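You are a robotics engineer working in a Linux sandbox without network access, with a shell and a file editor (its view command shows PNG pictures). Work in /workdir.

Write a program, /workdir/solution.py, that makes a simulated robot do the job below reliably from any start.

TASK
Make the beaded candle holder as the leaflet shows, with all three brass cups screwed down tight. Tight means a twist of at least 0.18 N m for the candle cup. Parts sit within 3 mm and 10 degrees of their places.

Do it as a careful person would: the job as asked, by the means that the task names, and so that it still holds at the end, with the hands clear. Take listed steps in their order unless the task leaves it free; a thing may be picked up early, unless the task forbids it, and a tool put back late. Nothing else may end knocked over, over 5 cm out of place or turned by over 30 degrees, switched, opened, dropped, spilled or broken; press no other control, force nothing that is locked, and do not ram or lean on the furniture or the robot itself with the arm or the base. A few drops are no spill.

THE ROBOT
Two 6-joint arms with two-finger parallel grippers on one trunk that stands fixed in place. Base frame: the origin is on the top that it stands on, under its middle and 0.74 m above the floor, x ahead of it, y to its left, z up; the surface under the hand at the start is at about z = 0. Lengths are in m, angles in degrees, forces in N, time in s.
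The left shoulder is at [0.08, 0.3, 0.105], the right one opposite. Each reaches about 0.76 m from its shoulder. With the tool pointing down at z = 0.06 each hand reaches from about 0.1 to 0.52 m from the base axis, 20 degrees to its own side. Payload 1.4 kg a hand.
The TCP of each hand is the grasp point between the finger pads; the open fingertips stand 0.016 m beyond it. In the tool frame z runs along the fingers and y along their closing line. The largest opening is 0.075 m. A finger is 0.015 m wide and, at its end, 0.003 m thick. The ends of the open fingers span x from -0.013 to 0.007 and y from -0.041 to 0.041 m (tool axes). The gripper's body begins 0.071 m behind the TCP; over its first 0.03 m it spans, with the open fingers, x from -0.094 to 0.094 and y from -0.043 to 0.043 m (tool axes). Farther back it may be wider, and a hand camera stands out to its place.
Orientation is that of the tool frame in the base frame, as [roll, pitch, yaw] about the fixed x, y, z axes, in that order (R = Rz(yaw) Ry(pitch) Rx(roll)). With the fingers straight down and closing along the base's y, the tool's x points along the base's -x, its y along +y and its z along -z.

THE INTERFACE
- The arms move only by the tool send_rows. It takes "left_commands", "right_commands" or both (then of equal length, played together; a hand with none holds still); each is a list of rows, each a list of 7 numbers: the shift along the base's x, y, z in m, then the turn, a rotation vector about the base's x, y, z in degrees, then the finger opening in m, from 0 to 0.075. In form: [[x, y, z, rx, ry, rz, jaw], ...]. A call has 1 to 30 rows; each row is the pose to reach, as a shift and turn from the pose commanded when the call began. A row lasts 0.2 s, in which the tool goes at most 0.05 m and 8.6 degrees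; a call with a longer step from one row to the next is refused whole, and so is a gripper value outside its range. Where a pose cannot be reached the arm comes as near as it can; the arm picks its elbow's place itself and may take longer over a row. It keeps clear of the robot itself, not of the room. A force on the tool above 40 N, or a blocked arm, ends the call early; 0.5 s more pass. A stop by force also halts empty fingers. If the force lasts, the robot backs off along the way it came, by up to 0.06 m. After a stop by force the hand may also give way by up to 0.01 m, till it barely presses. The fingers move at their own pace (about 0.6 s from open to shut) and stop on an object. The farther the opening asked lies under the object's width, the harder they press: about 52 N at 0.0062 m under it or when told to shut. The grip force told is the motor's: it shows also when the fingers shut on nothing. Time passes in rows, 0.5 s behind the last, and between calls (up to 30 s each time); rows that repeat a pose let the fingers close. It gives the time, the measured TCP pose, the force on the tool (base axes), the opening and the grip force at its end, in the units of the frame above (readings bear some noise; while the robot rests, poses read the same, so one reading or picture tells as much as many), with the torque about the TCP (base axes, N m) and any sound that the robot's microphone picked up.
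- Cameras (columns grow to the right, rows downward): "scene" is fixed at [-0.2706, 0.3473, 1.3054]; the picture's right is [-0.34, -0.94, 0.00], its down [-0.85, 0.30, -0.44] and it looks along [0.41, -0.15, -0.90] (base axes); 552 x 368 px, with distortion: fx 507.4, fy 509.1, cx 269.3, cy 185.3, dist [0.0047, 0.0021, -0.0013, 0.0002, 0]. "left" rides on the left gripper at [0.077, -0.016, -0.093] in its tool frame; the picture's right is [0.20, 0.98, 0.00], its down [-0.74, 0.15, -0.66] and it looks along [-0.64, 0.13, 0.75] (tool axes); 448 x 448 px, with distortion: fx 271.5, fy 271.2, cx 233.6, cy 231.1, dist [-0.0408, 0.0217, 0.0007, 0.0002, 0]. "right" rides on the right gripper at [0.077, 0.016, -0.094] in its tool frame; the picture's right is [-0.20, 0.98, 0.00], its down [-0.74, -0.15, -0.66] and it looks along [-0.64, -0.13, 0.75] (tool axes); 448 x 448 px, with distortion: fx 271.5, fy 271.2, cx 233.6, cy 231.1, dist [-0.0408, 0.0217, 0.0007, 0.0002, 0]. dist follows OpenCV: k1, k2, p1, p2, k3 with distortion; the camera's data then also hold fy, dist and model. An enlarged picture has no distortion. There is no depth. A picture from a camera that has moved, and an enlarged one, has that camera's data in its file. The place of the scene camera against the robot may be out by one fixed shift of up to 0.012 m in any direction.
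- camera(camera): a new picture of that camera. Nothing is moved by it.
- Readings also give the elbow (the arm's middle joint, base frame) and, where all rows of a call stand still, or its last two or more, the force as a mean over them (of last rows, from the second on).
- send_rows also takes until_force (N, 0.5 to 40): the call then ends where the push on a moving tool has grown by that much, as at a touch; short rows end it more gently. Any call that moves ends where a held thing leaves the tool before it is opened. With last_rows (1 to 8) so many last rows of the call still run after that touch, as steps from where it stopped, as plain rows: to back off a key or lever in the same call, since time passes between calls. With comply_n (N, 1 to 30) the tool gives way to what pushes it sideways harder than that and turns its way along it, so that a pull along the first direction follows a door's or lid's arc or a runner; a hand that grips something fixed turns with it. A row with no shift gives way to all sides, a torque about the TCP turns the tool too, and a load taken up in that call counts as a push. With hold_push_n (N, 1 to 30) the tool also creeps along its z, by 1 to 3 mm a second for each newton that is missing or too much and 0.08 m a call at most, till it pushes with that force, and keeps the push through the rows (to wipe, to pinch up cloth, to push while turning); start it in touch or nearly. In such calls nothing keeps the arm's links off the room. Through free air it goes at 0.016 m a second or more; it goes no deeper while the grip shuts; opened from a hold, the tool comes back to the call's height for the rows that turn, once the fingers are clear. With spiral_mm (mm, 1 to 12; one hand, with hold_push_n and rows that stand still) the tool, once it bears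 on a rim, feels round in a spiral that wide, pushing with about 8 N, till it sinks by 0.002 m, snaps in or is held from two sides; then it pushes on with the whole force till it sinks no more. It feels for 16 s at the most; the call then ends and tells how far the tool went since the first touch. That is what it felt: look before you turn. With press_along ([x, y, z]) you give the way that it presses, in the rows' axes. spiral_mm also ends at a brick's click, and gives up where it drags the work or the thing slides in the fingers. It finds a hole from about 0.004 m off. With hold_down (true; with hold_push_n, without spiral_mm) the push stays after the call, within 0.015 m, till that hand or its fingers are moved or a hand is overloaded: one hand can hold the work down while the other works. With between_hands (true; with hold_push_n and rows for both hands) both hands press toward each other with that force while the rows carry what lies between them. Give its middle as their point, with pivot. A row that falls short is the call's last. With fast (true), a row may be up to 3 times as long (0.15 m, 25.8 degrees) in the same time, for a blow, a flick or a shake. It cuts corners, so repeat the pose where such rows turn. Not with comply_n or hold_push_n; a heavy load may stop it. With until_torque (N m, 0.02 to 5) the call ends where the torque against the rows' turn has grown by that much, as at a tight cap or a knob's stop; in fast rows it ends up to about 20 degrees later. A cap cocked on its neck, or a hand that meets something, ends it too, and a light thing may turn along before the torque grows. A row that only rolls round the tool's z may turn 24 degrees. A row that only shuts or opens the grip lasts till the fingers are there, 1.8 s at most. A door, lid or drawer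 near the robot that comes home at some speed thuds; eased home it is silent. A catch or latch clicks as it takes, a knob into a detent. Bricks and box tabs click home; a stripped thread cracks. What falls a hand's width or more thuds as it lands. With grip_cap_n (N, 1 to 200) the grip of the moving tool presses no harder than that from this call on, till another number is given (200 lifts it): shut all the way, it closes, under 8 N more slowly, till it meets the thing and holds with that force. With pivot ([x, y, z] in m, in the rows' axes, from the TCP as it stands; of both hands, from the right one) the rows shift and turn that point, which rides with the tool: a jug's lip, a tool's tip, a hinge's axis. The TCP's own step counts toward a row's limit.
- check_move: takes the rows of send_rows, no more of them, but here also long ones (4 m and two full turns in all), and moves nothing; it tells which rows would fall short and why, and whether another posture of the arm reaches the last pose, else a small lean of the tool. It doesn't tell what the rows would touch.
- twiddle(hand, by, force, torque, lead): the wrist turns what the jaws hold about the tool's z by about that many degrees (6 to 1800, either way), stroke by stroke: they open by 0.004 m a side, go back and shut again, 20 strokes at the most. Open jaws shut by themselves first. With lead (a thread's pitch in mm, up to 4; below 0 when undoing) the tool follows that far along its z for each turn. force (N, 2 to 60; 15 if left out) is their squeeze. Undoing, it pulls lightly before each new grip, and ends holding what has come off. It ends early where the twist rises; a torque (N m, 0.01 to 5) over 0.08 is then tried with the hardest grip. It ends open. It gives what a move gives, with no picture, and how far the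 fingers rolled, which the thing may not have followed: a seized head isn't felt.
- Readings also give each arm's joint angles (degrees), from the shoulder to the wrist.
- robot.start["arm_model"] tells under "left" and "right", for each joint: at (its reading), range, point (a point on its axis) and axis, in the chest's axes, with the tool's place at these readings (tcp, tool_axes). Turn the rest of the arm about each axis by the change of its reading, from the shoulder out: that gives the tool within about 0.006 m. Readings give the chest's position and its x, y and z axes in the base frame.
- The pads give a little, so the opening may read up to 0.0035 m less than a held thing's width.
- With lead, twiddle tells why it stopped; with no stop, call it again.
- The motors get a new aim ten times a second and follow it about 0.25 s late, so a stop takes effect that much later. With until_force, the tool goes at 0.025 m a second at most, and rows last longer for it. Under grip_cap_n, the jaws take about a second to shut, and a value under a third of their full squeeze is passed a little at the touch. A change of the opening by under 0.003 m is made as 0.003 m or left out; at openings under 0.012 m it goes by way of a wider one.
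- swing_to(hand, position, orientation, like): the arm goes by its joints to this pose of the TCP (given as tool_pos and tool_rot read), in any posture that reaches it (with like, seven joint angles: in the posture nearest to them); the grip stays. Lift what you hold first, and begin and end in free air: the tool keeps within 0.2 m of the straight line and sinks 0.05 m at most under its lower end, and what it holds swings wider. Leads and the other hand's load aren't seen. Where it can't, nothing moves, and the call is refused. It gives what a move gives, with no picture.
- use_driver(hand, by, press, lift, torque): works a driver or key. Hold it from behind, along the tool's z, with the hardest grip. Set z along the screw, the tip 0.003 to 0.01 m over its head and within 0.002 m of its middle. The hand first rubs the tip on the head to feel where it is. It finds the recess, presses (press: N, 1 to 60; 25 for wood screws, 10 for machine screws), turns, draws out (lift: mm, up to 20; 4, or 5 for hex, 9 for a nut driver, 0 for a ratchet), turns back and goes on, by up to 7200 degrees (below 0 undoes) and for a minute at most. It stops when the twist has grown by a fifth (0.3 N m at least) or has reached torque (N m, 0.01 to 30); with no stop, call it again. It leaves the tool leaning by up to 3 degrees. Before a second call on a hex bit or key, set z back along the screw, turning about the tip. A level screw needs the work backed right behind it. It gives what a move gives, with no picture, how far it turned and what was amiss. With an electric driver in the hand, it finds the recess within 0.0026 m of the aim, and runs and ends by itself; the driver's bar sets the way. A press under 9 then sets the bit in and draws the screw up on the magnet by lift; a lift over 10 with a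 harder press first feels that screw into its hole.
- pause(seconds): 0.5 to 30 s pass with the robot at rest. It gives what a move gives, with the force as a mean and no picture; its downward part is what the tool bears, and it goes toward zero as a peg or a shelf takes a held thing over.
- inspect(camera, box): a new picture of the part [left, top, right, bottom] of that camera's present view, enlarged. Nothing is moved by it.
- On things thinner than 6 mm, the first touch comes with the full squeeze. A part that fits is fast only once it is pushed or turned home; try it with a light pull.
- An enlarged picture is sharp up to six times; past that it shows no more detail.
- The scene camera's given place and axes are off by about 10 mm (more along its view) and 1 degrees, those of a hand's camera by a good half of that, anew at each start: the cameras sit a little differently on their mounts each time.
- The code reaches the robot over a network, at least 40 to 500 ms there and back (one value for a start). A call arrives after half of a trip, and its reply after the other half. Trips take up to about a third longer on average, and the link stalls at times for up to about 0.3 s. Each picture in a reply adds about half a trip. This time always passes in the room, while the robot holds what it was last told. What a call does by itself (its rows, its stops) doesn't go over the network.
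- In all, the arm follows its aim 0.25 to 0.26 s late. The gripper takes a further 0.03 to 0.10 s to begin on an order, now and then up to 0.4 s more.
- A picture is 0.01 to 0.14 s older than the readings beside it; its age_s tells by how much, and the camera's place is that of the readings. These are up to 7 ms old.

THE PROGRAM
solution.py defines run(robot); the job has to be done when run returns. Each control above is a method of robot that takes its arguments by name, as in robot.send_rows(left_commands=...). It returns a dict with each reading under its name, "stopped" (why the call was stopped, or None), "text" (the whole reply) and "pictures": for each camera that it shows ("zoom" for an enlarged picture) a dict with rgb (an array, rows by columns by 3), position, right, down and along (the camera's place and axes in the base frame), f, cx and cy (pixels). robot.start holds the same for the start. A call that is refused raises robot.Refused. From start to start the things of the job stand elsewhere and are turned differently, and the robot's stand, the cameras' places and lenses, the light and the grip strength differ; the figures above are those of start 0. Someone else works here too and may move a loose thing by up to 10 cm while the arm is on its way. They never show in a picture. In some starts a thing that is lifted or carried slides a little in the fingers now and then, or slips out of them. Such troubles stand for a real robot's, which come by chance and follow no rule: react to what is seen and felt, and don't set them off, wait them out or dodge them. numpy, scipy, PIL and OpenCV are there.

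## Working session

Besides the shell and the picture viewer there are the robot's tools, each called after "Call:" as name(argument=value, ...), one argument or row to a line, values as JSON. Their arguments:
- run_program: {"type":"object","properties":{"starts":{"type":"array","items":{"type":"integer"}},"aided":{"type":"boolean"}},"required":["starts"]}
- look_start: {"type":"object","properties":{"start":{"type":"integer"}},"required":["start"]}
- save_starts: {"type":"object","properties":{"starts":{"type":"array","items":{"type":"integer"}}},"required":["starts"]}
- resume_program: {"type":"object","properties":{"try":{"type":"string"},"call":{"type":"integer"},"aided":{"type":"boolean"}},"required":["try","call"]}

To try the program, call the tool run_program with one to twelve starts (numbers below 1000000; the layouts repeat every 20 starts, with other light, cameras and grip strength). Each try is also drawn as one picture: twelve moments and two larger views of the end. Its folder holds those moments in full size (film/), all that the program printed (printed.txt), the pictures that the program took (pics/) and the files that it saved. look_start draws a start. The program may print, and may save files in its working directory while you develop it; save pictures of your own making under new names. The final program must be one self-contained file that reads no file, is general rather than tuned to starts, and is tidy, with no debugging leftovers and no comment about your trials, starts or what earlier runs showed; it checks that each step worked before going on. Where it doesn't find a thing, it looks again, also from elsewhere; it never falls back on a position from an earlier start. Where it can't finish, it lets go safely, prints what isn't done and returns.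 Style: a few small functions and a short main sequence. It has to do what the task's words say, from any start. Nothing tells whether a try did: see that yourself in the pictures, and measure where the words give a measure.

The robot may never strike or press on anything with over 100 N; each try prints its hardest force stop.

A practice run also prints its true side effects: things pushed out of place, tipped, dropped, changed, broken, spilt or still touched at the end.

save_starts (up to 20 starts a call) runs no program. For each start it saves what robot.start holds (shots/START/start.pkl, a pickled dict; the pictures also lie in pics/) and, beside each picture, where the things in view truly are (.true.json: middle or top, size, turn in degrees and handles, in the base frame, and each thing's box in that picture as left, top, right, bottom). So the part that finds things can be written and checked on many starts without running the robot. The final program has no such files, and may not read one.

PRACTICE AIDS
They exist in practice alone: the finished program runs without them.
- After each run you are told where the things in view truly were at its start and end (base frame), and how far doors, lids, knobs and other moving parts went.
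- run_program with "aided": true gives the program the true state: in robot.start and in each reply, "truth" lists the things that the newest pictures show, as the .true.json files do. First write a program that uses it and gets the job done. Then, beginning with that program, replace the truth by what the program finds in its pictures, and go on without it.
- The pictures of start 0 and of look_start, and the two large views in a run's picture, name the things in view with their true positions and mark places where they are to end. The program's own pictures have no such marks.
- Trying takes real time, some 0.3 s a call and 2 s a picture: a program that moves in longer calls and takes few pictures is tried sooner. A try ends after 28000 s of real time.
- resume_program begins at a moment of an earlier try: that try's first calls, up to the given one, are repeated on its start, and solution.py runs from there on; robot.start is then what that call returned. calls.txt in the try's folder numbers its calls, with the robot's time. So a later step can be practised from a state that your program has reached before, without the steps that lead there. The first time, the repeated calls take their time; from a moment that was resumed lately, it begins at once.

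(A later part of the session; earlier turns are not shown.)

```bash
cd /workdir; sed -n 1,124p src/10_base.py; sed -n 155,340p src/10_base.py
```

```text
"""Makes the beaded candle holder: threads ten beads onto three rods and screws on three cups.

Lengths are in m, angles in degrees. A pose is a 4 x 4 matrix.
"""
import itertools

import cv2
import numpy as np

X, Y, Z = np.eye(3)


class Trouble(Exception):
    """A step did not work."""


# ---------------------------------------------------------------- geometry

def unit(v):
    return v / (np.linalg.norm(v, axis=-1, keepdims=True) + 1e-12)


def turn(degrees):
    """Pose that turns by a rotation vector."""
    pose = np.eye(4)
    pose[:3, :3] = cv2.Rodrigues(np.radians(np.asarray(degrees, float)))[0]
    return pose


def shift(by):
    pose = np.eye(4)
    pose[:3, 3] = by
    return pose


def rotation_vector(pose):
    return np.degrees(cv2.Rodrigues(np.ascontiguousarray(pose[:3, :3]))[0].ravel())


def apply(pose, points):
    return np.asarray(points) @ pose[:3, :3].T + pose[:3, 3]


def inverse(pose):
    return np.linalg.inv(pose)


def bearing(v):
    return np.degrees(np.arctan2(v[1], v[0]))


def angle_between(a, b):
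    return np.degrees(np.arccos(np.clip(unit(a) @ unit(b), -1, 1)))


def gap(a, b):
    """Distance between the origins of two poses."""
    return np.linalg.norm(a[:3, 3] - b[:3, 3])


def beyond(points, half):
    """How far points lie outside a box about the origin."""
    return (abs(points) - half).max(-1)


def between(a, b, share):
    """Pose part of the way from a to b."""
    pose = turn(rotation_vector(b @ inverse(a)) * share) @ a
    pose[:3, 3] = a[:3, 3] + (b[:3, 3] - a[:3, 3]) * share
    return pose


def attitude(heading, lean):
    """Fingers down, then leaning ahead by lean, the camera behind them."""
    return turn(Z * heading) @ turn(Y * (180 - lean))


# ---------------------------------------------------------------- kinematics

SHOULDER = {"left": np.array([0.06, 0.3, 0.0]), "right": np.array([0.06, -0.3, 0.0])}
LINKS = [((0.02, 0, 0.105), Y, 0), ((0, 0, 0.264), Y, -90), ((0.245, 0, 0.06), Y, -90), ((0, 0, -0.074), X, 0)]
WRIST_TO_TCP = np.array([0.044, 0, 0.1662])
JOINT_RANGE = np.array([[-140, 140], [-88, 118], [29, 175], [-88, 87], [-88, 88], [-118, 118]])


def forward(q):
    """Tool pose, from the arm's own base, for six joint angles."""
    pose = turn(Z * q[0])
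    for angle, (link, axis, zero) in zip(q[1:], LINKS):
        pose = pose @ shift(link) @ turn(axis * (angle + zero))
    return pose @ turn(Y * 180) @ turn(Z * q[5]) @ shift(WRIST_TO_TCP)


def backward(pose):
    """Joint angles for a tool pose given from the arm's own base; NaN beyond its reach."""
    wrist = apply(pose, -WRIST_TO_TCP)
    swing = bearing(wrist)
    local = turn(Z * -swing) @ pose
    side = np.degrees(np.arcsin(np.clip(local[1, 2], -1, 1)))
    lean = np.arctan2(local[0, 2], -local[2, 2])
    rest = inverse(turn(Y * -np.degrees(lean)) @ turn(X * side) @ turn(Y * 180)) @ local
    out = np.hypot(*wrist[:2]) - 0.02 - 0.074 * np.sin(lean)
    up = wrist[2] - 0.105 + 0.074 * np.cos(lean)
    a, b, c = 0.264, np.hypot(0.245, 0.06), np.hypot(out, up)
    if not 0.05 < c < a + b - 0.002:
        return np.full(6, np.nan)
    shoulder = np.degrees(np.arctan2(out, up) - np.arccos((a * a + c * c - b * b) / (2 * a * c)))
    elbow = 180 - np.degrees(np.arccos((a * a + b * b - c * c) / (2 * a * b)) - np.arctan2(0.06, 0.245))
    return np.array([swing, shoulder, elbow, 180 - shoulder - elbow - np.degrees(lean), side, bearing(rest[:2, 0])])


def polar(swing, reach, height, lean):
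    """Posture by the hand's direction and distance from the arm's base."""
    return backward(turn(Z * swing) @ shift([reach, 0, height]) @ attitude(0, lean))


def joint_room(q):
    """Degrees left to the nearest joint limit."""
    room = np.minimum(q - JOINT_RANGE[:, 0], JOINT_RANGE[:, 1] - q).min()
    return -90.0 if np.isnan(room) else room


# ---------------------------------------------------------------- pictures

        return xy * self.focal + self.middle

    def open_sight(self, margin=0.002):
        """Mask of the pixels that neither the hand nor what it holds hides."""
        mask = np.ones(self.rgb.shape[:2], np.uint8)
        for piece in hand_outline(self.opening, margin) + ([self.load.points()] if self.load else []):
            cv2.fillConvexPoly(mask, cv2.convexHull(self.project(piece, self.mount()).astype(np.int32)), 0)
        return cv2.erode(mask, np.ones((7, 7)), borderValue=0).astype(np.float32)


def sample(image, pixels):
    """Values of an image at an array of pixel positions; 0 outside."""
    shape = pixels.shape[:-1] + image.shape[2:]
    if not pixels.size:
        return np.zeros(shape)
    grid = np.float32(pixels).reshape(len(pixels), -1, 2)
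    return cv2.remap(image, grid[..., 0], grid[..., 1], cv2.INTER_LINEAR).reshape(shape)


def blur(image, sigma):
    return cv2.GaussianBlur(image, (0, 0), sigma)


def tint(view, weights):
    """A colour difference relative to the brightness."""
    rgb = blur(view.rgb, 0.8)
    return (rgb @ np.float32(weights)) / (rgb.mean(2) + 10)


GREEN, YELLOW = (-0.5, 1, -0.5), (0.7, 0.3, -1)

# Cross sections of a finger: z, least x, thickness.
FINGER = [(0.016, -0.005, 0.003), (-0.005, -0.025, 0.008), (-0.03, -0.046, 0.019), (-0.048, -0.094, 0.04),
          (-0.062, -0.098, 0.04)]
FINGER_EDGE = 0.007


def hand_outline(opening, margin):
    """Corner points of convex pieces that make up the fingers and the palm, in the tool frame."""
    pieces = [np.array(list(itertools.product((-0.098, 0.01), (-0.07, 0.07), (-0.058, -0.09))))]
    for side, pair in itertools.product((-1, 1), zip(FINGER, FINGER[1:])):
        pieces.append(np.array([(x, side * (opening / 2 + y), z + margin) for z, least, thick in pair
                                for x in (least - margin, FINGER_EDGE + margin) for y in (-margin, thick + margin)]))
    return pieces


# ---------------------------------------------------------------- an arm

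WIDE = 0.075
REST = {"left": polar(60, 0.2, 0.24, 22), "right": polar(0, 0.2, 0.24, 22)}  # of an idle hand
SWING_PLAY = 0.11  # the first joint trails its motor by this much


class Arm:
    """One arm, driven in true poses. Its error holds the joint offsets (6), the shift (3) and tilt (2)
    of its base, and the shift (3) and turn (3) of the camera on its mount."""

    def __init__(self, robot, hand):
        self.robot, self.hand, self.reply = robot, hand, robot.start
        self.error, self.swing = np.zeros(17), 0.0
        self.jaw = min(self.opening(), WIDE)
        self.load = None  # the part in the fingers, with its pose in the tool's frame
        self.wide_view = View(self, robot.start["pictures"][hand])

    def opening(self):
        return self.reply[self.hand + "_opening"]

    def force(self):
        return np.array(self.reply[self.hand + "_wrist_force"])

    def read_pose(self):
        roll, pitch, yaw = self.reply[self.hand + "_tool_rot"]
        return shift(self.reply[self.hand + "_tool_pos"]) @ turn(Z * yaw) @ turn(Y * pitch) @ turn(X * roll)

    def joints(self):
        q = backward(shift(-SHOULDER[self.hand]) @ self.read_pose())
        q[0] = self.swing = np.clip(self.swing, q[0] - SWING_PLAY, q[0] + SWING_PLAY)
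        return q

    def base(self):
        return shift(SHOULDER[self.hand] + self.error[6:9]) @ turn([*self.error[9:11], 0])

    def pose_at(self, q):
        return self.base() @ forward(q + self.error[:6])

    def joints_for(self, pose):
        return backward(inverse(self.base()) @ pose) - self.error[:6]

    def pose(self):
        return self.pose_at(self.joints())

    def look(self):
        return View(self, self.robot.camera(camera=self.hand)["pictures"][self.hand])

    def close_up(self, point, width):
        """An enlarged picture of a given width round a point in the tool's frame."""
        wide, mount = self.wide_view, self.wide_view.mount()
        size = np.clip(width * wide.focal[0] / np.linalg.norm(point - mount[:3, 3]), 75, 300)
        corner = np.clip(wide.project(point, mount) - size / 2, 0, len(wide.rgb) - size)
        box = [int(edge) for edge in (*corner, *(corner.astype(int) + int(size)))]
        return View(self, self.robot.inspect(camera=self.hand, box=box)["pictures"]["zoom"])

    def send(self, rows, **options):
        try:
            self.reply = self.robot.send_rows(**{self.hand + "_commands": np.asarray(rows).tolist()}, **options)
        except self.robot.Refused as refusal:
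            raise Trouble(f"a move was refused: {refusal}")
        return self.reply["stopped"]

    def play(self, postures, **options):
        """Goes through postures, one a row. Tells why it was stopped, if it was."""
        if min(map(joint_room, postures)) < min(joint_room(self.joints()), 0) - 2:
            raise Trouble("a pose is out of reach")
        postures = [q for a, b in zip([self.joints(), *postures], postures) for q in self.arc(a, b, 0.04, 7.5)]
        origin = shift(SHOULDER[self.hand]) @ forward(self.joints())
        for first in range(0, len(postures), 22):
            poses = [shift(SHOULDER[self.hand]) @ forward(q) for q in postures[first:first + 22]]
            rows = [[*(pose - origin)[:3, 3], *rotation_vector(pose @ inverse(origin)), self.jaw] for pose in poses]
            stopped, origin = self.send(rows, **options), poses[-1]
            log(short=self.reply["text"])
            if stopped:
                return stopped
            if gap(self.read_pose(), origin) > 0.025:
                raise Trouble("the arm fell short")

    def go(self, postures):
        """Goes through postures in free air."""
        if self.play(postures + postures[-1:] * 2):
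            raise Trouble("the arm was stopped on its way: " + self.reply["stopped"])

    def steps(self, start, goal, stride, swing=6):
        a, b = self.pose_at(start), self.pose_at(goal)
        count = max(gap(a, b) / stride, np.linalg.norm(rotation_vector(b @ inverse(a))) / swing,
                    abs(goal - start).max() / swing, 1)
        return np.linspace(0, 1, int(np.ceil(count)) + 1)[1:]

    def line(self, start, pose, stride=0.015):
        """Postures along a straight line from the posture start."""
        goal = self.joints_for(pose)
        if joint_room(goal) < -5:
            return [goal]
        return [self.joints_for(between(self.pose_at(start), pose, s)) for s in self.steps(start, goal, stride)]

    def arc(self, start, goal, stride=0.025, swing=6):
        """Postures that turn all joints evenly."""
        if joint_room(goal) < -5:
            return [goal]
        return [start + (goal - start) * s for s in self.steps(start, goal, stride, swing)]

    def glide(self, pose, stride=0.015, **options):
        postures = self.line(self.joints(), pose, stride)
        return self.play(postures + postures[-1:], **options)

    def settle(self, pose, within, tries=3):
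        """Takes out what friction and sag leave between the hand and a pose. The height may be 2 mm off."""
        for _ in range(tries):
            off = (self.pose() - pose)[:3, 3]
            level = abs(off[2]) < 0.002
            if level and np.hypot(*off[:2]) < within and abs(rotation_vector(pose @ inverse(self.pose()))).max() < 0.7:
                break
            self.glide(shift(Z * off[2] * (0.7 if level else 0.3)) @ pose)

    def lower(self, pose, stride=0.002):
        """Goes slowly down to a pose, and once more where it stays a little above it."""
        for _ in range(2):
            stopped = self.glide(pose, stride, until_force=25)
            log("  lower", (self.pose() - pose)[:3, 3] * 1e3, self.force(), (stopped or "")[:60])
            if stopped or not 0.0015 < (self.pose() - pose)[2, 3] < 0.004:
                break

    def eased(self, pose):
        """A pose with the fingers leaning away from the arm's base as far as the joints need it."""
        place = shift(pose[:3, 3])
        axis = unit(np.cross(apply(pose, -WRIST_TO_TCP) - self.base()[:3, 3], Z))
        return max((place @ turn(axis * lean) @ inverse(place) @ pose for lean in range(0, 41, 2)),
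                   key=lambda leaning: min(joint_room(self.joints_for(leaning)), 0.5))

    def lift(self, height):
        self.glide(self.eased(shift(Z * height) @ self.pose()), 0.01)

    def set_jaw(self, jaw, force=200):
        self.jaw = jaw
        self.send([[0, 0, 0, 0, 0, 0, jaw]] * 4, grip_cap_n=force)

    def rest(self):
        return self.pose_at(REST[self.hand])
```

```bash
cd /workdir; sed -n 1,85p src/20_calib.py; sed -n 175,249p src/20_calib.py; cat src/35_find.py
```

```text
# ---------------------------------------------------------------- the foot, and calibrating on it

BOARD_TOP, FOOT_TOP = 0.012, 0.032
FOOT_HALF, FELT_HALF, BOARD_HALF = np.array([0.0375, 0.13]), np.array([0.127, 0.307]), np.array([0.13, 0.31])
RODS = np.array([[0, 0.09, 0.095], [0, 0, 0.116], [0, -0.09, 0.161]])  # tips: short, middle, long
ROD_RADIUS = 0.003
FINGERTIP = np.array([0.006, 0.00165, 0.015])  # the corner that is uppermost in the hand's picture
ERROR_SPREAD = np.array([1, 1, 1.5, 4, 1.5, 4, 0.02, 0.02, 0.01, 1, 1, 0.007, 0.007, 0.007, 0.6, 0.6, 0.6])


def level_pose(place):
    """Pose of something flat on the table, from its x, y and turn."""
    return shift([place[0], place[1], 0]) @ turn(Z * place[2])


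def rectangle(half, height, spacing):
    """Points round a rectangle, and their outward directions."""
    points, outward = [], []
    for axis, side in itertools.product((0, 1), (-1, 1)):
        for along in np.arange(-half[1 - axis] + 0.006, half[1 - axis] - 0.005, spacing):
            points.append(np.roll([side * half[axis], along], axis).tolist() + [height])
            outward.append(side * np.eye(3)[axis])
    return np.array(points), np.array(outward)


def across(view, camera, points, along, toward):
    """Pixels of points on edges that run along given directions, and the edges' normals in the picture."""
    pixels = view.project(points, camera)
    normals = unit(view.project(points + along * 1e-3, camera) - pixels)[:, ::-1] * [-1, 1]
    side = ((view.project(points + toward * 1e-3, camera) - pixels) * normals).sum(1)
    return pixels, normals * np.where(side < 0, -1, 1)[:, None]


def profile(image, pixels, normals, offsets):
    """An image's values at offsets along each normal."""
    return sample(image, pixels[:, None] + normals[:, None] * np.atleast_2d(offsets)[..., None])


def colour_step(view, pixels, normals, width=2.0):
    """How far along each normal the colour is halfway from one side's to the other's."""
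    colours = profile(view.rgb, pixels, normals, np.linspace(-width, width, 17))
    before, after = colours[:, :3].mean(1, keepdims=True), colours[:, -3:].mean(1, keepdims=True)
    share = ((colours - before) * (after - before)).sum(2) / (((after - before) ** 2).sum(2) + 1e-6)
    return (0.5 - np.clip(share, -0.2, 1.2).mean(1)) * 2.125 * width


class Marks:
    """Points of a thing (in its own frame) and the lines in a picture on which they were found."""

    def __init__(self, view, points, pixels, normals, found):
        self.view, self.points, self.pixels, self.normals = view, points[found], pixels[found], normals[found]

    def within(self, mask):
        return Marks(self.view, self.points, self.pixels, self.normals, sample(mask, self.pixels) > 0.99)

    def misfit(self, pose, camera):
        return ((self.view.project(apply(pose, self.points), camera) - self.pixels) * self.normals).sum(1)


def best_offsets(score, offsets, least):
    best = score.argmax(1)
    return offsets[best, None], (score.max(1) > least) & (best > 0) & (best < len(offsets) - 1)


def felt_marks(view, pose, points, to_felt, reach):
    """Finds where the green felt begins along the given edges."""
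    to_felt = to_felt @ pose[:3, :3].T
    pixels, normals = across(view, view.camera(), apply(pose, points), np.cross(Z, to_felt), to_felt)
    offsets, green = np.arange(-reach, reach + 0.1, 0.25), tint(view, GREEN)
    rise = profile(green, pixels, normals, offsets + 1.5) - profile(green, pixels, normals, offsets - 1.5)
    offset, found = best_offsets(rise * (profile(green, pixels, normals, offsets + 3) > 0.05), offsets, 0.04)
    pixels = pixels + normals * offset
    pixels += normals * colour_step(view, pixels, normals)[:, None]
    return Marks(view, points, pixels, normals, found & (sample(view.open_sight(), pixels) > 0.99))


def foot_marks(view, pose, reach):
    points, outward = rectangle(FOOT_HALF, FOOT_TOP - 0.0005, 0.006)
    facing = ((apply(inverse(pose), view.camera()[:3, 3]) - points) * outward).sum(1) > 0
    points[facing] += Z * (BOARD_TOP + 0.002 - FOOT_TOP) - outward[facing] * 0.0008
    return felt_marks(view, pose, points, outward, reach)



def fingertips_in(views):
    greys = [blur(view.rgb.mean(2), 0.8) for view in views]
    behind, found = np.max(greys, axis=0), []
    for view, grey in zip(views, greys):
        dark = cv2.morphologyEx(np.uint8(grey < 0.78 * behind), cv2.MORPH_OPEN, np.ones((3, 3)))
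        points = (FINGERTIP + Y * view.opening / 2) * [[1, -1, 1], [1, 1, 1]]
        guess = view.project(points, view.mount())
        upward = unit(view.project(points.mean(0) + Z * 0.002, view.mount()) - guess.mean(0))
        count, labels, stats, _ = cv2.connectedComponentsWithStats(dark)
        tips = []
        for label in (n for n in range(1, count) if stats[n, cv2.CC_STAT_AREA] > 300):
            pixels = np.argwhere(labels == label)[:, ::-1]
            height = pixels @ upward
            tips.append(pixels[height > height.max() - 2.5].mean(0) + upward)
        pairs = [np.array(pair) for pair in itertools.permutations(tips, 2)
                 if np.linalg.norm(pair[1] - pair[0] - guess[1] + guess[0]) < 0.28 * np.ptp(guess[:, 0]) + 3]
        if pairs:
            found.append((view, points, min(pairs, key=lambda pair: np.linalg.norm(pair - guess))))
    return found


def robust_fit(misfit, start, spread, tolerance, begin=None, steps=6):
    """Least squares that discounts stray marks and keeps each value near its start by its spread."""
    x, unit_step = (start if begin is None else begin) - start, np.eye(len(start)) * 1e-3
    x = x / spread
    for _ in range(steps):
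        here = misfit(start + x * spread)
        slope = np.column_stack([(misfit(start + (x + d) * spread) - here) / 1e-3 for d in unit_step])
        weight = 1 / (tolerance ** 2 + here ** 2)
        change = np.linalg.solve(slope.T @ (slope * weight[:, None]) + np.eye(len(x)), -slope.T @ (weight * here) - x)
        x += change
        if abs(change).max() < 1e-3:
            break
    return start + x * spread


def calibrate(arms, views, tips):
    """Fits the errors of the arms, and the places of the foot and the board, to all the pictures."""
    def unpack(values):
        for arm, error in zip(arms, values[6:].reshape(-1, 17)):
            arm.error = error
        return level_pose(values[:3]), level_pose(values[:3] + values[3:6])

    def misfit(values, marks):
        poses = unpack(values)
        parts = [3 * (view.project(points, view.mount()) - pixels).ravel() for view, points, pixels in tips]
        for view, things in marks:
            camera = view.camera()
            parts += [found.misfit(poses[which], camera) for which, found in things]
        return np.concatenate(parts)

    rough = {arm: find_foot([view for view in views if view.arm is arm]) for arm in arms}
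    start = np.concatenate([np.mean(list(rough.values()), axis=0), np.zeros(3 + 17 * len(arms))])
    spread = np.concatenate([[0.1, 0.1, 10, 0.01, 0.01, 2], *[ERROR_SPREAD] * len(arms)])
    values = robust_fit(lambda v: misfit(v, []), start, spread, 5)
    marks = [(view, [(0, rough_foot_marks(view, rough[view.arm]))]) for view in views]
    for tolerance, reach in ((12, 12), (8, 7), (4, 4), (3, 2.5), (3, 0)):
        values = robust_fit(lambda v: misfit(v, marks), start, spread, tolerance, begin=values)
        foot_pose, board_pose = unpack(values)
        if reach:
            marks = [(view, [(0, foot_marks(view, foot_pose, reach)),
                             (0, rod_marks(view, foot_pose, rod_points(), reach)),
                             (1, board_marks(view, board_pose, reach))]) for view in views]
    return foot_pose, board_pose


def rough_foot_marks(view, foot):
    """Marks on the foot's outline, wherever near the given place this one picture shows it."""
    clearness, place = spot_foot([view], near=foot)
    points, outward = rectangle(FOOT_HALF, FOOT_TOP, 0.02)
    pose = level_pose(place if clearness else foot)
    outward = outward @ pose[:3, :3].T
    pixels, normals = across(view, view.camera(), apply(pose, points), np.cross(Z, outward), outward)
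    return Marks(view, points, pixels, normals, (sample(view.open_sight(), pixels) > 0.99) & (clearness > 0.9))


# ---------------------------------------------------------------- finding things

GROUND_COLOURS = np.array([[(-0.045, -0.06, 0), (0.07, 0.07, 0.25)], [(-0.2, 0.01, -0.05), (0.1, 0.07, 0.3)]])


def colour_code(view):
    """For each pixel, logarithms of red to green, of green to blue and of its brightness to the table's."""
    red, green, blue = np.moveaxis(np.log(blur(view.rgb, 0.8) + 8), -1, 0)
    light, pixels = (red + green + blue) / 3, view.project(np.insert(PLAN[30:200:8, 80:480:8], 2, 0, axis=-1))
    table = sample(light, pixels)[sample(view.open_sight(), pixels) > 0.99]
    return np.dstack([red - green, green - blue, light - np.median(table if len(table) else light)])


def likeness(view):
    """For each pixel, how likely it shows each kind of part."""
    colours, code = np.array([kind.colour for kind in KINDS] + list(GROUND_COLOURS)), colour_code(view)
    odds = np.exp(-0.5 * (((code[:, :, None] - colours[:, 0]) / colours[:, 1]) ** 2).sum(-1))
    return np.float32(odds / (odds.sum(-1, keepdims=True) + 0.02))[..., :len(KINDS)]


def spot_leaflet(bench, views):
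    """Where the leaflet's white lower edge stands behind the board."""
    def pattern(grid):
        x, y = grid[..., 0], abs(grid[..., 1]) - LEAFLET_HALF
        strip = (x > 0.002) & (x < 0.02)
        return strip & (y < 0), (x > -0.016) & (x < -0.002) & (y < 0), strip & (y > 0.004) & (y < 0.04)

    white = from_above(views, 0.004, lambda view: np.clip(colour_code(view)[..., 2] / 0.2 - 0.5, -1, 1))
    behind = apply(bench.board, X * 0.17)
    score, place = best_place(white, pattern, range(-6, 7, 2), behind, 0.12)
    return level_pose(place if score > 0.3 else [*behind[:2], 0])


def cover(view, mask, points):
    """Clears those pixels of a mask that show the convex body round some points."""
    ahead = points[apply(inverse(view.camera()), points)[:, 2] > 0.02]
    if len(ahead):
        cv2.fillConvexPoly(mask, cv2.convexHull(view.project(ahead).astype(np.int32)), 0)


def table_sight(bench, view):
    """Mask of the pixels that show neither the hand, nor the leaflet, nor the rods with what is on them."""
    sheet = [(z * LEAFLET_SLOPE - 0.003, y, z) for y in np.linspace(-0.215, 0.215, 12) for z in np.linspace(0, 0.27, 8)]
    mask = view.open_sight(0.004)
    cover(view, mask, apply(bench.leaflet, sheet))
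    for rod, tip in enumerate(apply(bench.foot, RODS)):
        cover(view, mask, tip + rings([(0.005, FOOT_TOP - tip[2]), (0.005, 0.002)], 8))
        if bench.stacks[rod]:
            cover(view, mask, tip + rings([(0.023, FOOT_TOP - tip[2]), (0.023, bench.stack_top(rod) - tip[2])], 8))
    return mask


def spot_parts(bench, views):
    """Patches that have the colour and size of a part: their clearness, kind and place, the clearest first."""
    ground, found = bench.ground(PLAN), []
    plan = from_above(views, ground + 0.015, likeness, lambda view: table_sight(bench, view))
    for kind, layer in zip(KINDS, np.moveaxis(plan, -1, 0)):
        layer = blur(layer.copy(), 0.45 * kind.radius / CELL) - blur(layer.copy(), 1.5 * kind.radius / CELL)
        peaks = (layer == cv2.dilate(layer, np.ones((17, 17)))) & (layer > 0.15)
        found += [(layer[i, j], kind, np.array([*PLAN[i, j], ground[i, j]])) for i, j in np.argwhere(peaks)]
    found = [entry for entry in sorted(found, key=lambda entry: -entry[0]) if bench.in_the_open(entry[2])]
    return [entry for n, entry in enumerate(found)
            if all(np.linalg.norm(entry[2] - other[2]) > 0.022 for other in found[:n])]
```

```bash
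cd /workdir; cat src/25_parts.py
```

```text
# ---------------------------------------------------------------- the parts, and fitting them to a picture

def rings(outline, count=40):
    """Points on circles about the z axis, given by their radii and heights."""
    angles = np.arange(count) * 2 * np.pi / count
    return np.array([(r * np.cos(a), r * np.sin(a), z) for r, z in outline for a in angles])


class Kind:
    """A sort of part: round about its z axis, with its origin half way up. It consists of convex pieces,
    the top one first, and shows rims (radius, height). Its colour is a mean and a spread of colour_code."""

    def __init__(self, name, pieces, rims, colour, grip_width, grip_height, pad):
        self.name, self.pieces, self.rims, self.colour = name, [rings(p) for p in pieces], rims, np.array(colour)
        self.grip_width, self.grip_height, self.pad = grip_width, grip_height, np.array(pad)
        self.points = np.vstack(self.pieces)
        self.radius, self.height = self.points[:, 0].max(), np.ptp(self.points[:, 2])
        self.bulk = np.linalg.norm(self.points, axis=1).max()

    def grip(self, lean):
        """The tool's pose on the part."""
        return shift(Z * self.grip_height) @ attitude(0, lean) @ shift(-self.pad)


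HOLE = [(0.0047, 0), (0.0037, 0.001)]  # radius and depth of the two ends of its chamfer


def bead(name, radius, face, height, colour, fullness=2, levels=np.sin(np.linspace(-np.pi / 2, np.pi / 2, 13))):
    outline = [(np.sqrt(radius ** 2 - (radius ** 2 - face ** 2) * abs(s) ** fullness), s * height / 2) for s in levels]
    return Kind(name, [outline], [(r, side * (height / 2 - depth)) for side in (-1, 1) for r, depth in HOLE], colour,
                2 * radius, 0, (0, 0, max(0.007, 0.019 - 0.4 * height)))


KINDS = LARGE, SMALL, DISC, ROUND, FACETED, CUP = (
    bead("large bead", 0.0191, 0.0094, 0.033, [(0.17, 0.23, 0), (0.1, 0.12, 0.6)]),
    bead("small bead", 0.0129, 0.0076, 0.021, [(0.5, 0.45, -0.2), (0.16, 0.22, 0.7)]),
    bead("disc bead", 0.0181, 0.0136, 0.016, [(-0.02, -0.02, 0.55), (0.09, 0.09, 0.25)], 2.6),
    bead("round bead", 0.015, 0.0075, 0.026, [(-0.8, -0.08, -0.2), (0.28, 0.12, 0.7)]),
    bead("faceted bead", 0.0159, 0.0088, 0.024, [(-0.03, -0.12, -0.9), (0.09, 0.1, 0.45)], 2, (-1, -0.4, 0.4, 1)),
    Kind("candle cup", [[(0.0136, 0.018), (0.0135, -0.0042)], [(0.0214, -0.0029), (0.0214, -0.0054)],
                        [(0.0082, -0.0054), (0.0082, -0.018)]], [(0.0136, 0.018), (0.0115, 0.018)],
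         [(0.22, 0.9, -0.5), (0.18, 0.42, 1)], 0.0276, 0.012, (-0.002, 0, 0.007)))

SHORT, MIDDLE, LONG = range(3)
ORDER = [(LARGE, SHORT), (LARGE, MIDDLE), (LARGE, LONG), (SMALL, SHORT), (DISC, MIDDLE), (ROUND, LONG),
         (ROUND, MIDDLE), (DISC, LONG), (FACETED, LONG), (SMALL, LONG), (CUP, SHORT), (CUP, MIDDLE), (CUP, LONG)]


class Part:
    def __init__(self, kind, pose):
        self.kind, self.pose = kind, pose

    def points(self):
        return apply(self.pose, self.kind.points)


def pointing(axis):
    """A turn that takes the z axis to the given one."""
    return turn(Z * bearing(axis)) @ turn(Y * angle_between(Z, axis))


def loop_marks(points, pixels, spacing):
    """Evenly spaced points along a closed convex line in a picture, with its outward normals."""
    closed = np.vstack([np.hstack([points, pixels])] * 2)[:len(points) + 1]
    way = np.append(0, np.cumsum(np.linalg.norm(np.diff(closed[:, 3:], axis=0), axis=1)))
    stops = np.arange(spacing / 2, way[-1], spacing)
    leg = np.searchsorted(way, stops) - 1
    step = closed[leg + 1] - closed[leg]
    marks = closed[leg] + step * ((stops - way[leg]) / (way[leg + 1] - way[leg]))[:, None]
    normals = unit(step[:, :2:-1] * [1, -1])
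    return marks[:, :3], normals * np.sign(((marks[:, 3:] - pixels.mean(0)) * normals).sum(1))[:, None]


def crossing(tensors, normals):
    """By how much the picture changes more along each normal than across it."""
    xx, xy, yy = np.moveaxis(tensors, -1, 0)
    nx, ny = normals[:, :1], normals[:, 1:]
    along = np.maximum(xx * nx * nx + 2 * xy * nx * ny + yy * ny * ny, 0)
    return np.sqrt(along) - np.sqrt(np.maximum(xx + yy - along, 0))


REACHES = (0.004, 0.0025, 0.002, 0.0015, 0.001, 0.0006)  # within which edges are sought as a fit goes on


class Sight:
    """A picture made ready for fitting parts to its edges. Poses are given in the tool's frame."""

    def __init__(self, view):
        self.view, self.mount = view, view.mount()
        rgb = blur(view.rgb, 0.9)
        gx, gy = (cv2.Sobel(rgb, cv2.CV_32F, *order) / 8 / (blur(rgb, 4) + 15) for order in ((1, 0), (0, 1)))
        self.tensor = np.dstack([(gx * gx).mean(2), (gx * gy).mean(2), (gy * gy).mean(2)])
        self.coarse = blur(self.tensor, view.focal[0] / 400)

    def pixels(self, pose, points):
        return self.view.project(apply(pose, points), self.mount)

    def scale(self, pose):
        """Pixels to a metre at the part."""
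        return self.view.focal[0] / gap(pose, self.mount)

    def edges(self, kind, pose):
        """Points on the edges that a part shows, and the edges' normals in the picture."""
        eye, spacing = apply(inverse(pose), self.mount[:3, 3]), 0.002 * self.scale(pose)
        found, nearer = [], []
        for piece in kind.pieces[::1 if eye[2] > 0 else -1]:
            pixels = self.pixels(pose, piece)
            hull = cv2.convexHull(np.float32(pixels), returnPoints=False).ravel()
            points, normals = loop_marks(piece[hull], pixels[hull], spacing)
            pixels, free = self.pixels(pose, points), np.ones(len(points), bool)
            for their_pixels, their_normals in nearer:
                free &= ((pixels[:, None] - their_pixels) * their_normals).sum(2).max(1, initial=0) > spacing / 4
            nearer.append((pixels, normals))
            found.append((points[free], normals[free]))
        for radius, z in kind.rims:
            if (eye[2] - z) * np.sign(z) > (-0.05 if kind is CUP else 0.1) * np.linalg.norm(eye):
                points = rings([(radius, z)], 24)
                points, normals = loop_marks(points, self.pixels(pose, points), spacing * (0.4 + 40 * radius))
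                sunk = kind.height / 2 - abs(z) > 1e-4
                shown = (points[:, :2] @ eye[:2] < radius * abs(eye[2] - z)) | (not sunk)
                found.append((points[shown], normals[shown]))
        points, normals = map(np.vstack, zip(*found))
        shown = ~self.behind_finger(apply(pose, points))
        return points[shown], normals[shown]

    def behind_finger(self, points):
        eye, hidden = self.mount[:3, 3], False
        for x in (FINGER_EDGE, 0, -0.01, -0.02):
            share = np.minimum((x - eye[0]) / (points[:, :1] - eye[0]), 1)
            x, y, z = (eye + (points - eye) * share).T
            beyond_face = abs(y) - self.view.opening / 2
            hidden |= (x < FINGER_EDGE + 1e-4) & (z < 0.017 + np.minimum(0, x + 0.005)) & (beyond_face > 0)\
                & (beyond_face < 0.004 + 0.35 * (0.016 - z))
        return hidden

    def strength(self, pixels, normals, offsets):
        """How clearly an edge runs across each normal at the offsets along it."""
        return crossing(profile(self.tensor, pixels, normals, offsets), normals)

    def marks(self, kind, pose, reach):
        """The clearest edge within reach of each of the part's edge points."""
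        points, normals = self.edges(kind, pose)
        pixels, reach = self.pixels(pose, points), max(reach * self.scale(pose), 1.5)
        offsets = np.linspace(-reach, reach, 2 * int(reach * 1.5) + 3)
        strength = self.strength(pixels, normals, offsets)
        best = (np.sqrt(np.maximum(strength, 0)) * (1 - 0.5 * (offsets / reach) ** 2))[:, 1:-1].argmax(1) + 1
        before, peak, after = (strength[np.arange(len(best)), best + n] for n in (-1, 0, 1))
        finer = np.clip((after - before) / (2 * np.maximum(2 * peak - before - after, 1e-6)), -1, 1)
        pixels = pixels + normals * (offsets[best] + finer * (offsets[1] - offsets[0]))[:, None]
        return Marks(self.view, points, pixels, normals, peak > 0.006)

    def fit(self, kind, start, spread, reaches):
        """Moves a pose, by about its spread in x, y, z and about x and y, till the edges agree."""
        def moved(values):
            return start @ shift(values[:3]) @ turn([*values[3:], 0])

        values = np.zeros(5)
        for reach in reaches:
            marks, scale = self.marks(kind, moved(values), reach), self.scale(start)
            if len(marks.points) > 8:
                values = robust_fit(lambda v: marks.misfit(moved(v), self.mount) / scale, np.zeros(5), spread,
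                                    max(reach / 3, 0.4 / scale), begin=values, steps=2)
        return moved(values)

    def slide(self, kind, pose, span):
        """Slides a pose across the line of sight to where its edges agree best. Gives that agreement too."""
        points, normals = self.edges(kind, pose)
        step = np.linspace(-span, span, 2 * int(span / 0.001) + 1)
        shifts = np.stack(np.meshgrid(step, step), -1).reshape(-1, 2)
        pixels = self.pixels(pose, points)[:, None] + shifts * self.scale(pose)
        agreement = (np.minimum(crossing(sample(self.coarse, pixels), normals) / 0.02, 1) - 0.3).sum(0)
        best = agreement.argmax()
        return agreement[best], shift(self.mount[:3, :2] @ shifts[best]) @ pose

    def evidence(self, kind, pose):
        """How clearly each of the part's edge points lies on an edge, from 0 to 1."""
        points, normals = self.edges(kind, pose)
        slack = max(0.5, 0.0002 * self.scale(pose))
        strength = self.strength(self.pixels(pose, points), normals, [-slack, 0, slack]).max(1)
        return np.maximum(strength, 0) / (np.maximum(strength, 0) + 0.012)

    def search(self, kind, guesses, span, spread):
        """The pose that fits best, starting from several guesses, and the share of its edges that are seen."""
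        poses = [self.fit(kind, guesses[0], spread, REACHES[3:])]
        for span in (span, 0.004):
            rough = sorted((self.slide(kind, guess, span) for guess in guesses), key=lambda entry: -entry[0])
            poses += [self.fit(kind, pose, spread, REACHES[n % 2:]) for n, (_, pose) in enumerate(rough[:30])]
            best = max(poses, key=lambda pose: (self.evidence(kind, pose) - 0.35).sum())
            line_of_sight = unit((best - self.mount)[:3, 3])
            guesses = [best @ turn([x, y, 0]) for x in (0, -14, 14) for y in (0, -14, 14)]
            guesses += [shift(line_of_sight * farther) @ best for farther in (-0.006, -0.003, 0.003, 0.006)]
        best = self.fit(kind, best, spread, (0.0006, 0.0005))
        return best, self.evidence(kind, best).sum() / max(len(self.edges(kind, best)[0]), 30)


def all_turns(kind, count=140):
    """Turns that point a part's axis every way, upright first. A bead's two ends are alike."""
    z, angle = np.linspace(1, -1, count), np.arange(count) * np.pi * (3 - 5 ** 0.5)
    axes = np.column_stack([np.sqrt(1 - z * z) * np.cos(angle), np.sqrt(1 - z * z) * np.sin(angle), z])
    return [pointing(axis) for axis in axes if kind is CUP or axis[2] > -0.02]
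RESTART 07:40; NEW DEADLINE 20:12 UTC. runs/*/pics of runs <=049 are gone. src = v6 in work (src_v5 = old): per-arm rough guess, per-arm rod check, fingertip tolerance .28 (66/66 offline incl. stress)
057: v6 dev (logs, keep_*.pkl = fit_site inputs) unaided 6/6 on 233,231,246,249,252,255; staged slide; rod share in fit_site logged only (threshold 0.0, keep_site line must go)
```

Call:
save_starts(
  starts=[283,289,290,291,231,233,246,249,252,255],
)

```text
shots/283: start.pkl, pics/000_scene.true.json, pics/000_right.true.json, pics/000_left.true.json
shots/289: start.pkl, pics/000_scene.true.json, pics/000_right.true.json, pics/000_left.true.json
shots/290: start.pkl, pics/000_scene.true.json, pics/000_right.true.json, pics/000_left.true.json
shots/291: start.pkl, pics/000_scene.true.json, pics/000_right.true.json, pics/000_left.true.json
shots/231: start.pkl, pics/000_scene.true.json, pics/000_right.true.json, pics/000_left.true.json
shots/233: start.pkl, pics/000_scene.true.json, pics/000_right.true.json, pics/000_left.true.json
shots/246: start.pkl, pics/000_scene.true.json, pics/000_right.true.json, pics/000_left.true.json
shots/249: start.pkl, pics/000_scene.true.json, pics/000_right.true.json, pics/000_left.true.json
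shots/252: start.pkl, pics/000_scene.true.json, pics/000_right.true.json, pics/000_left.true.json
shots/255: start.pkl, pics/000_scene.true.json, pics/000_right.true.json, pics/000_left.true.json
```

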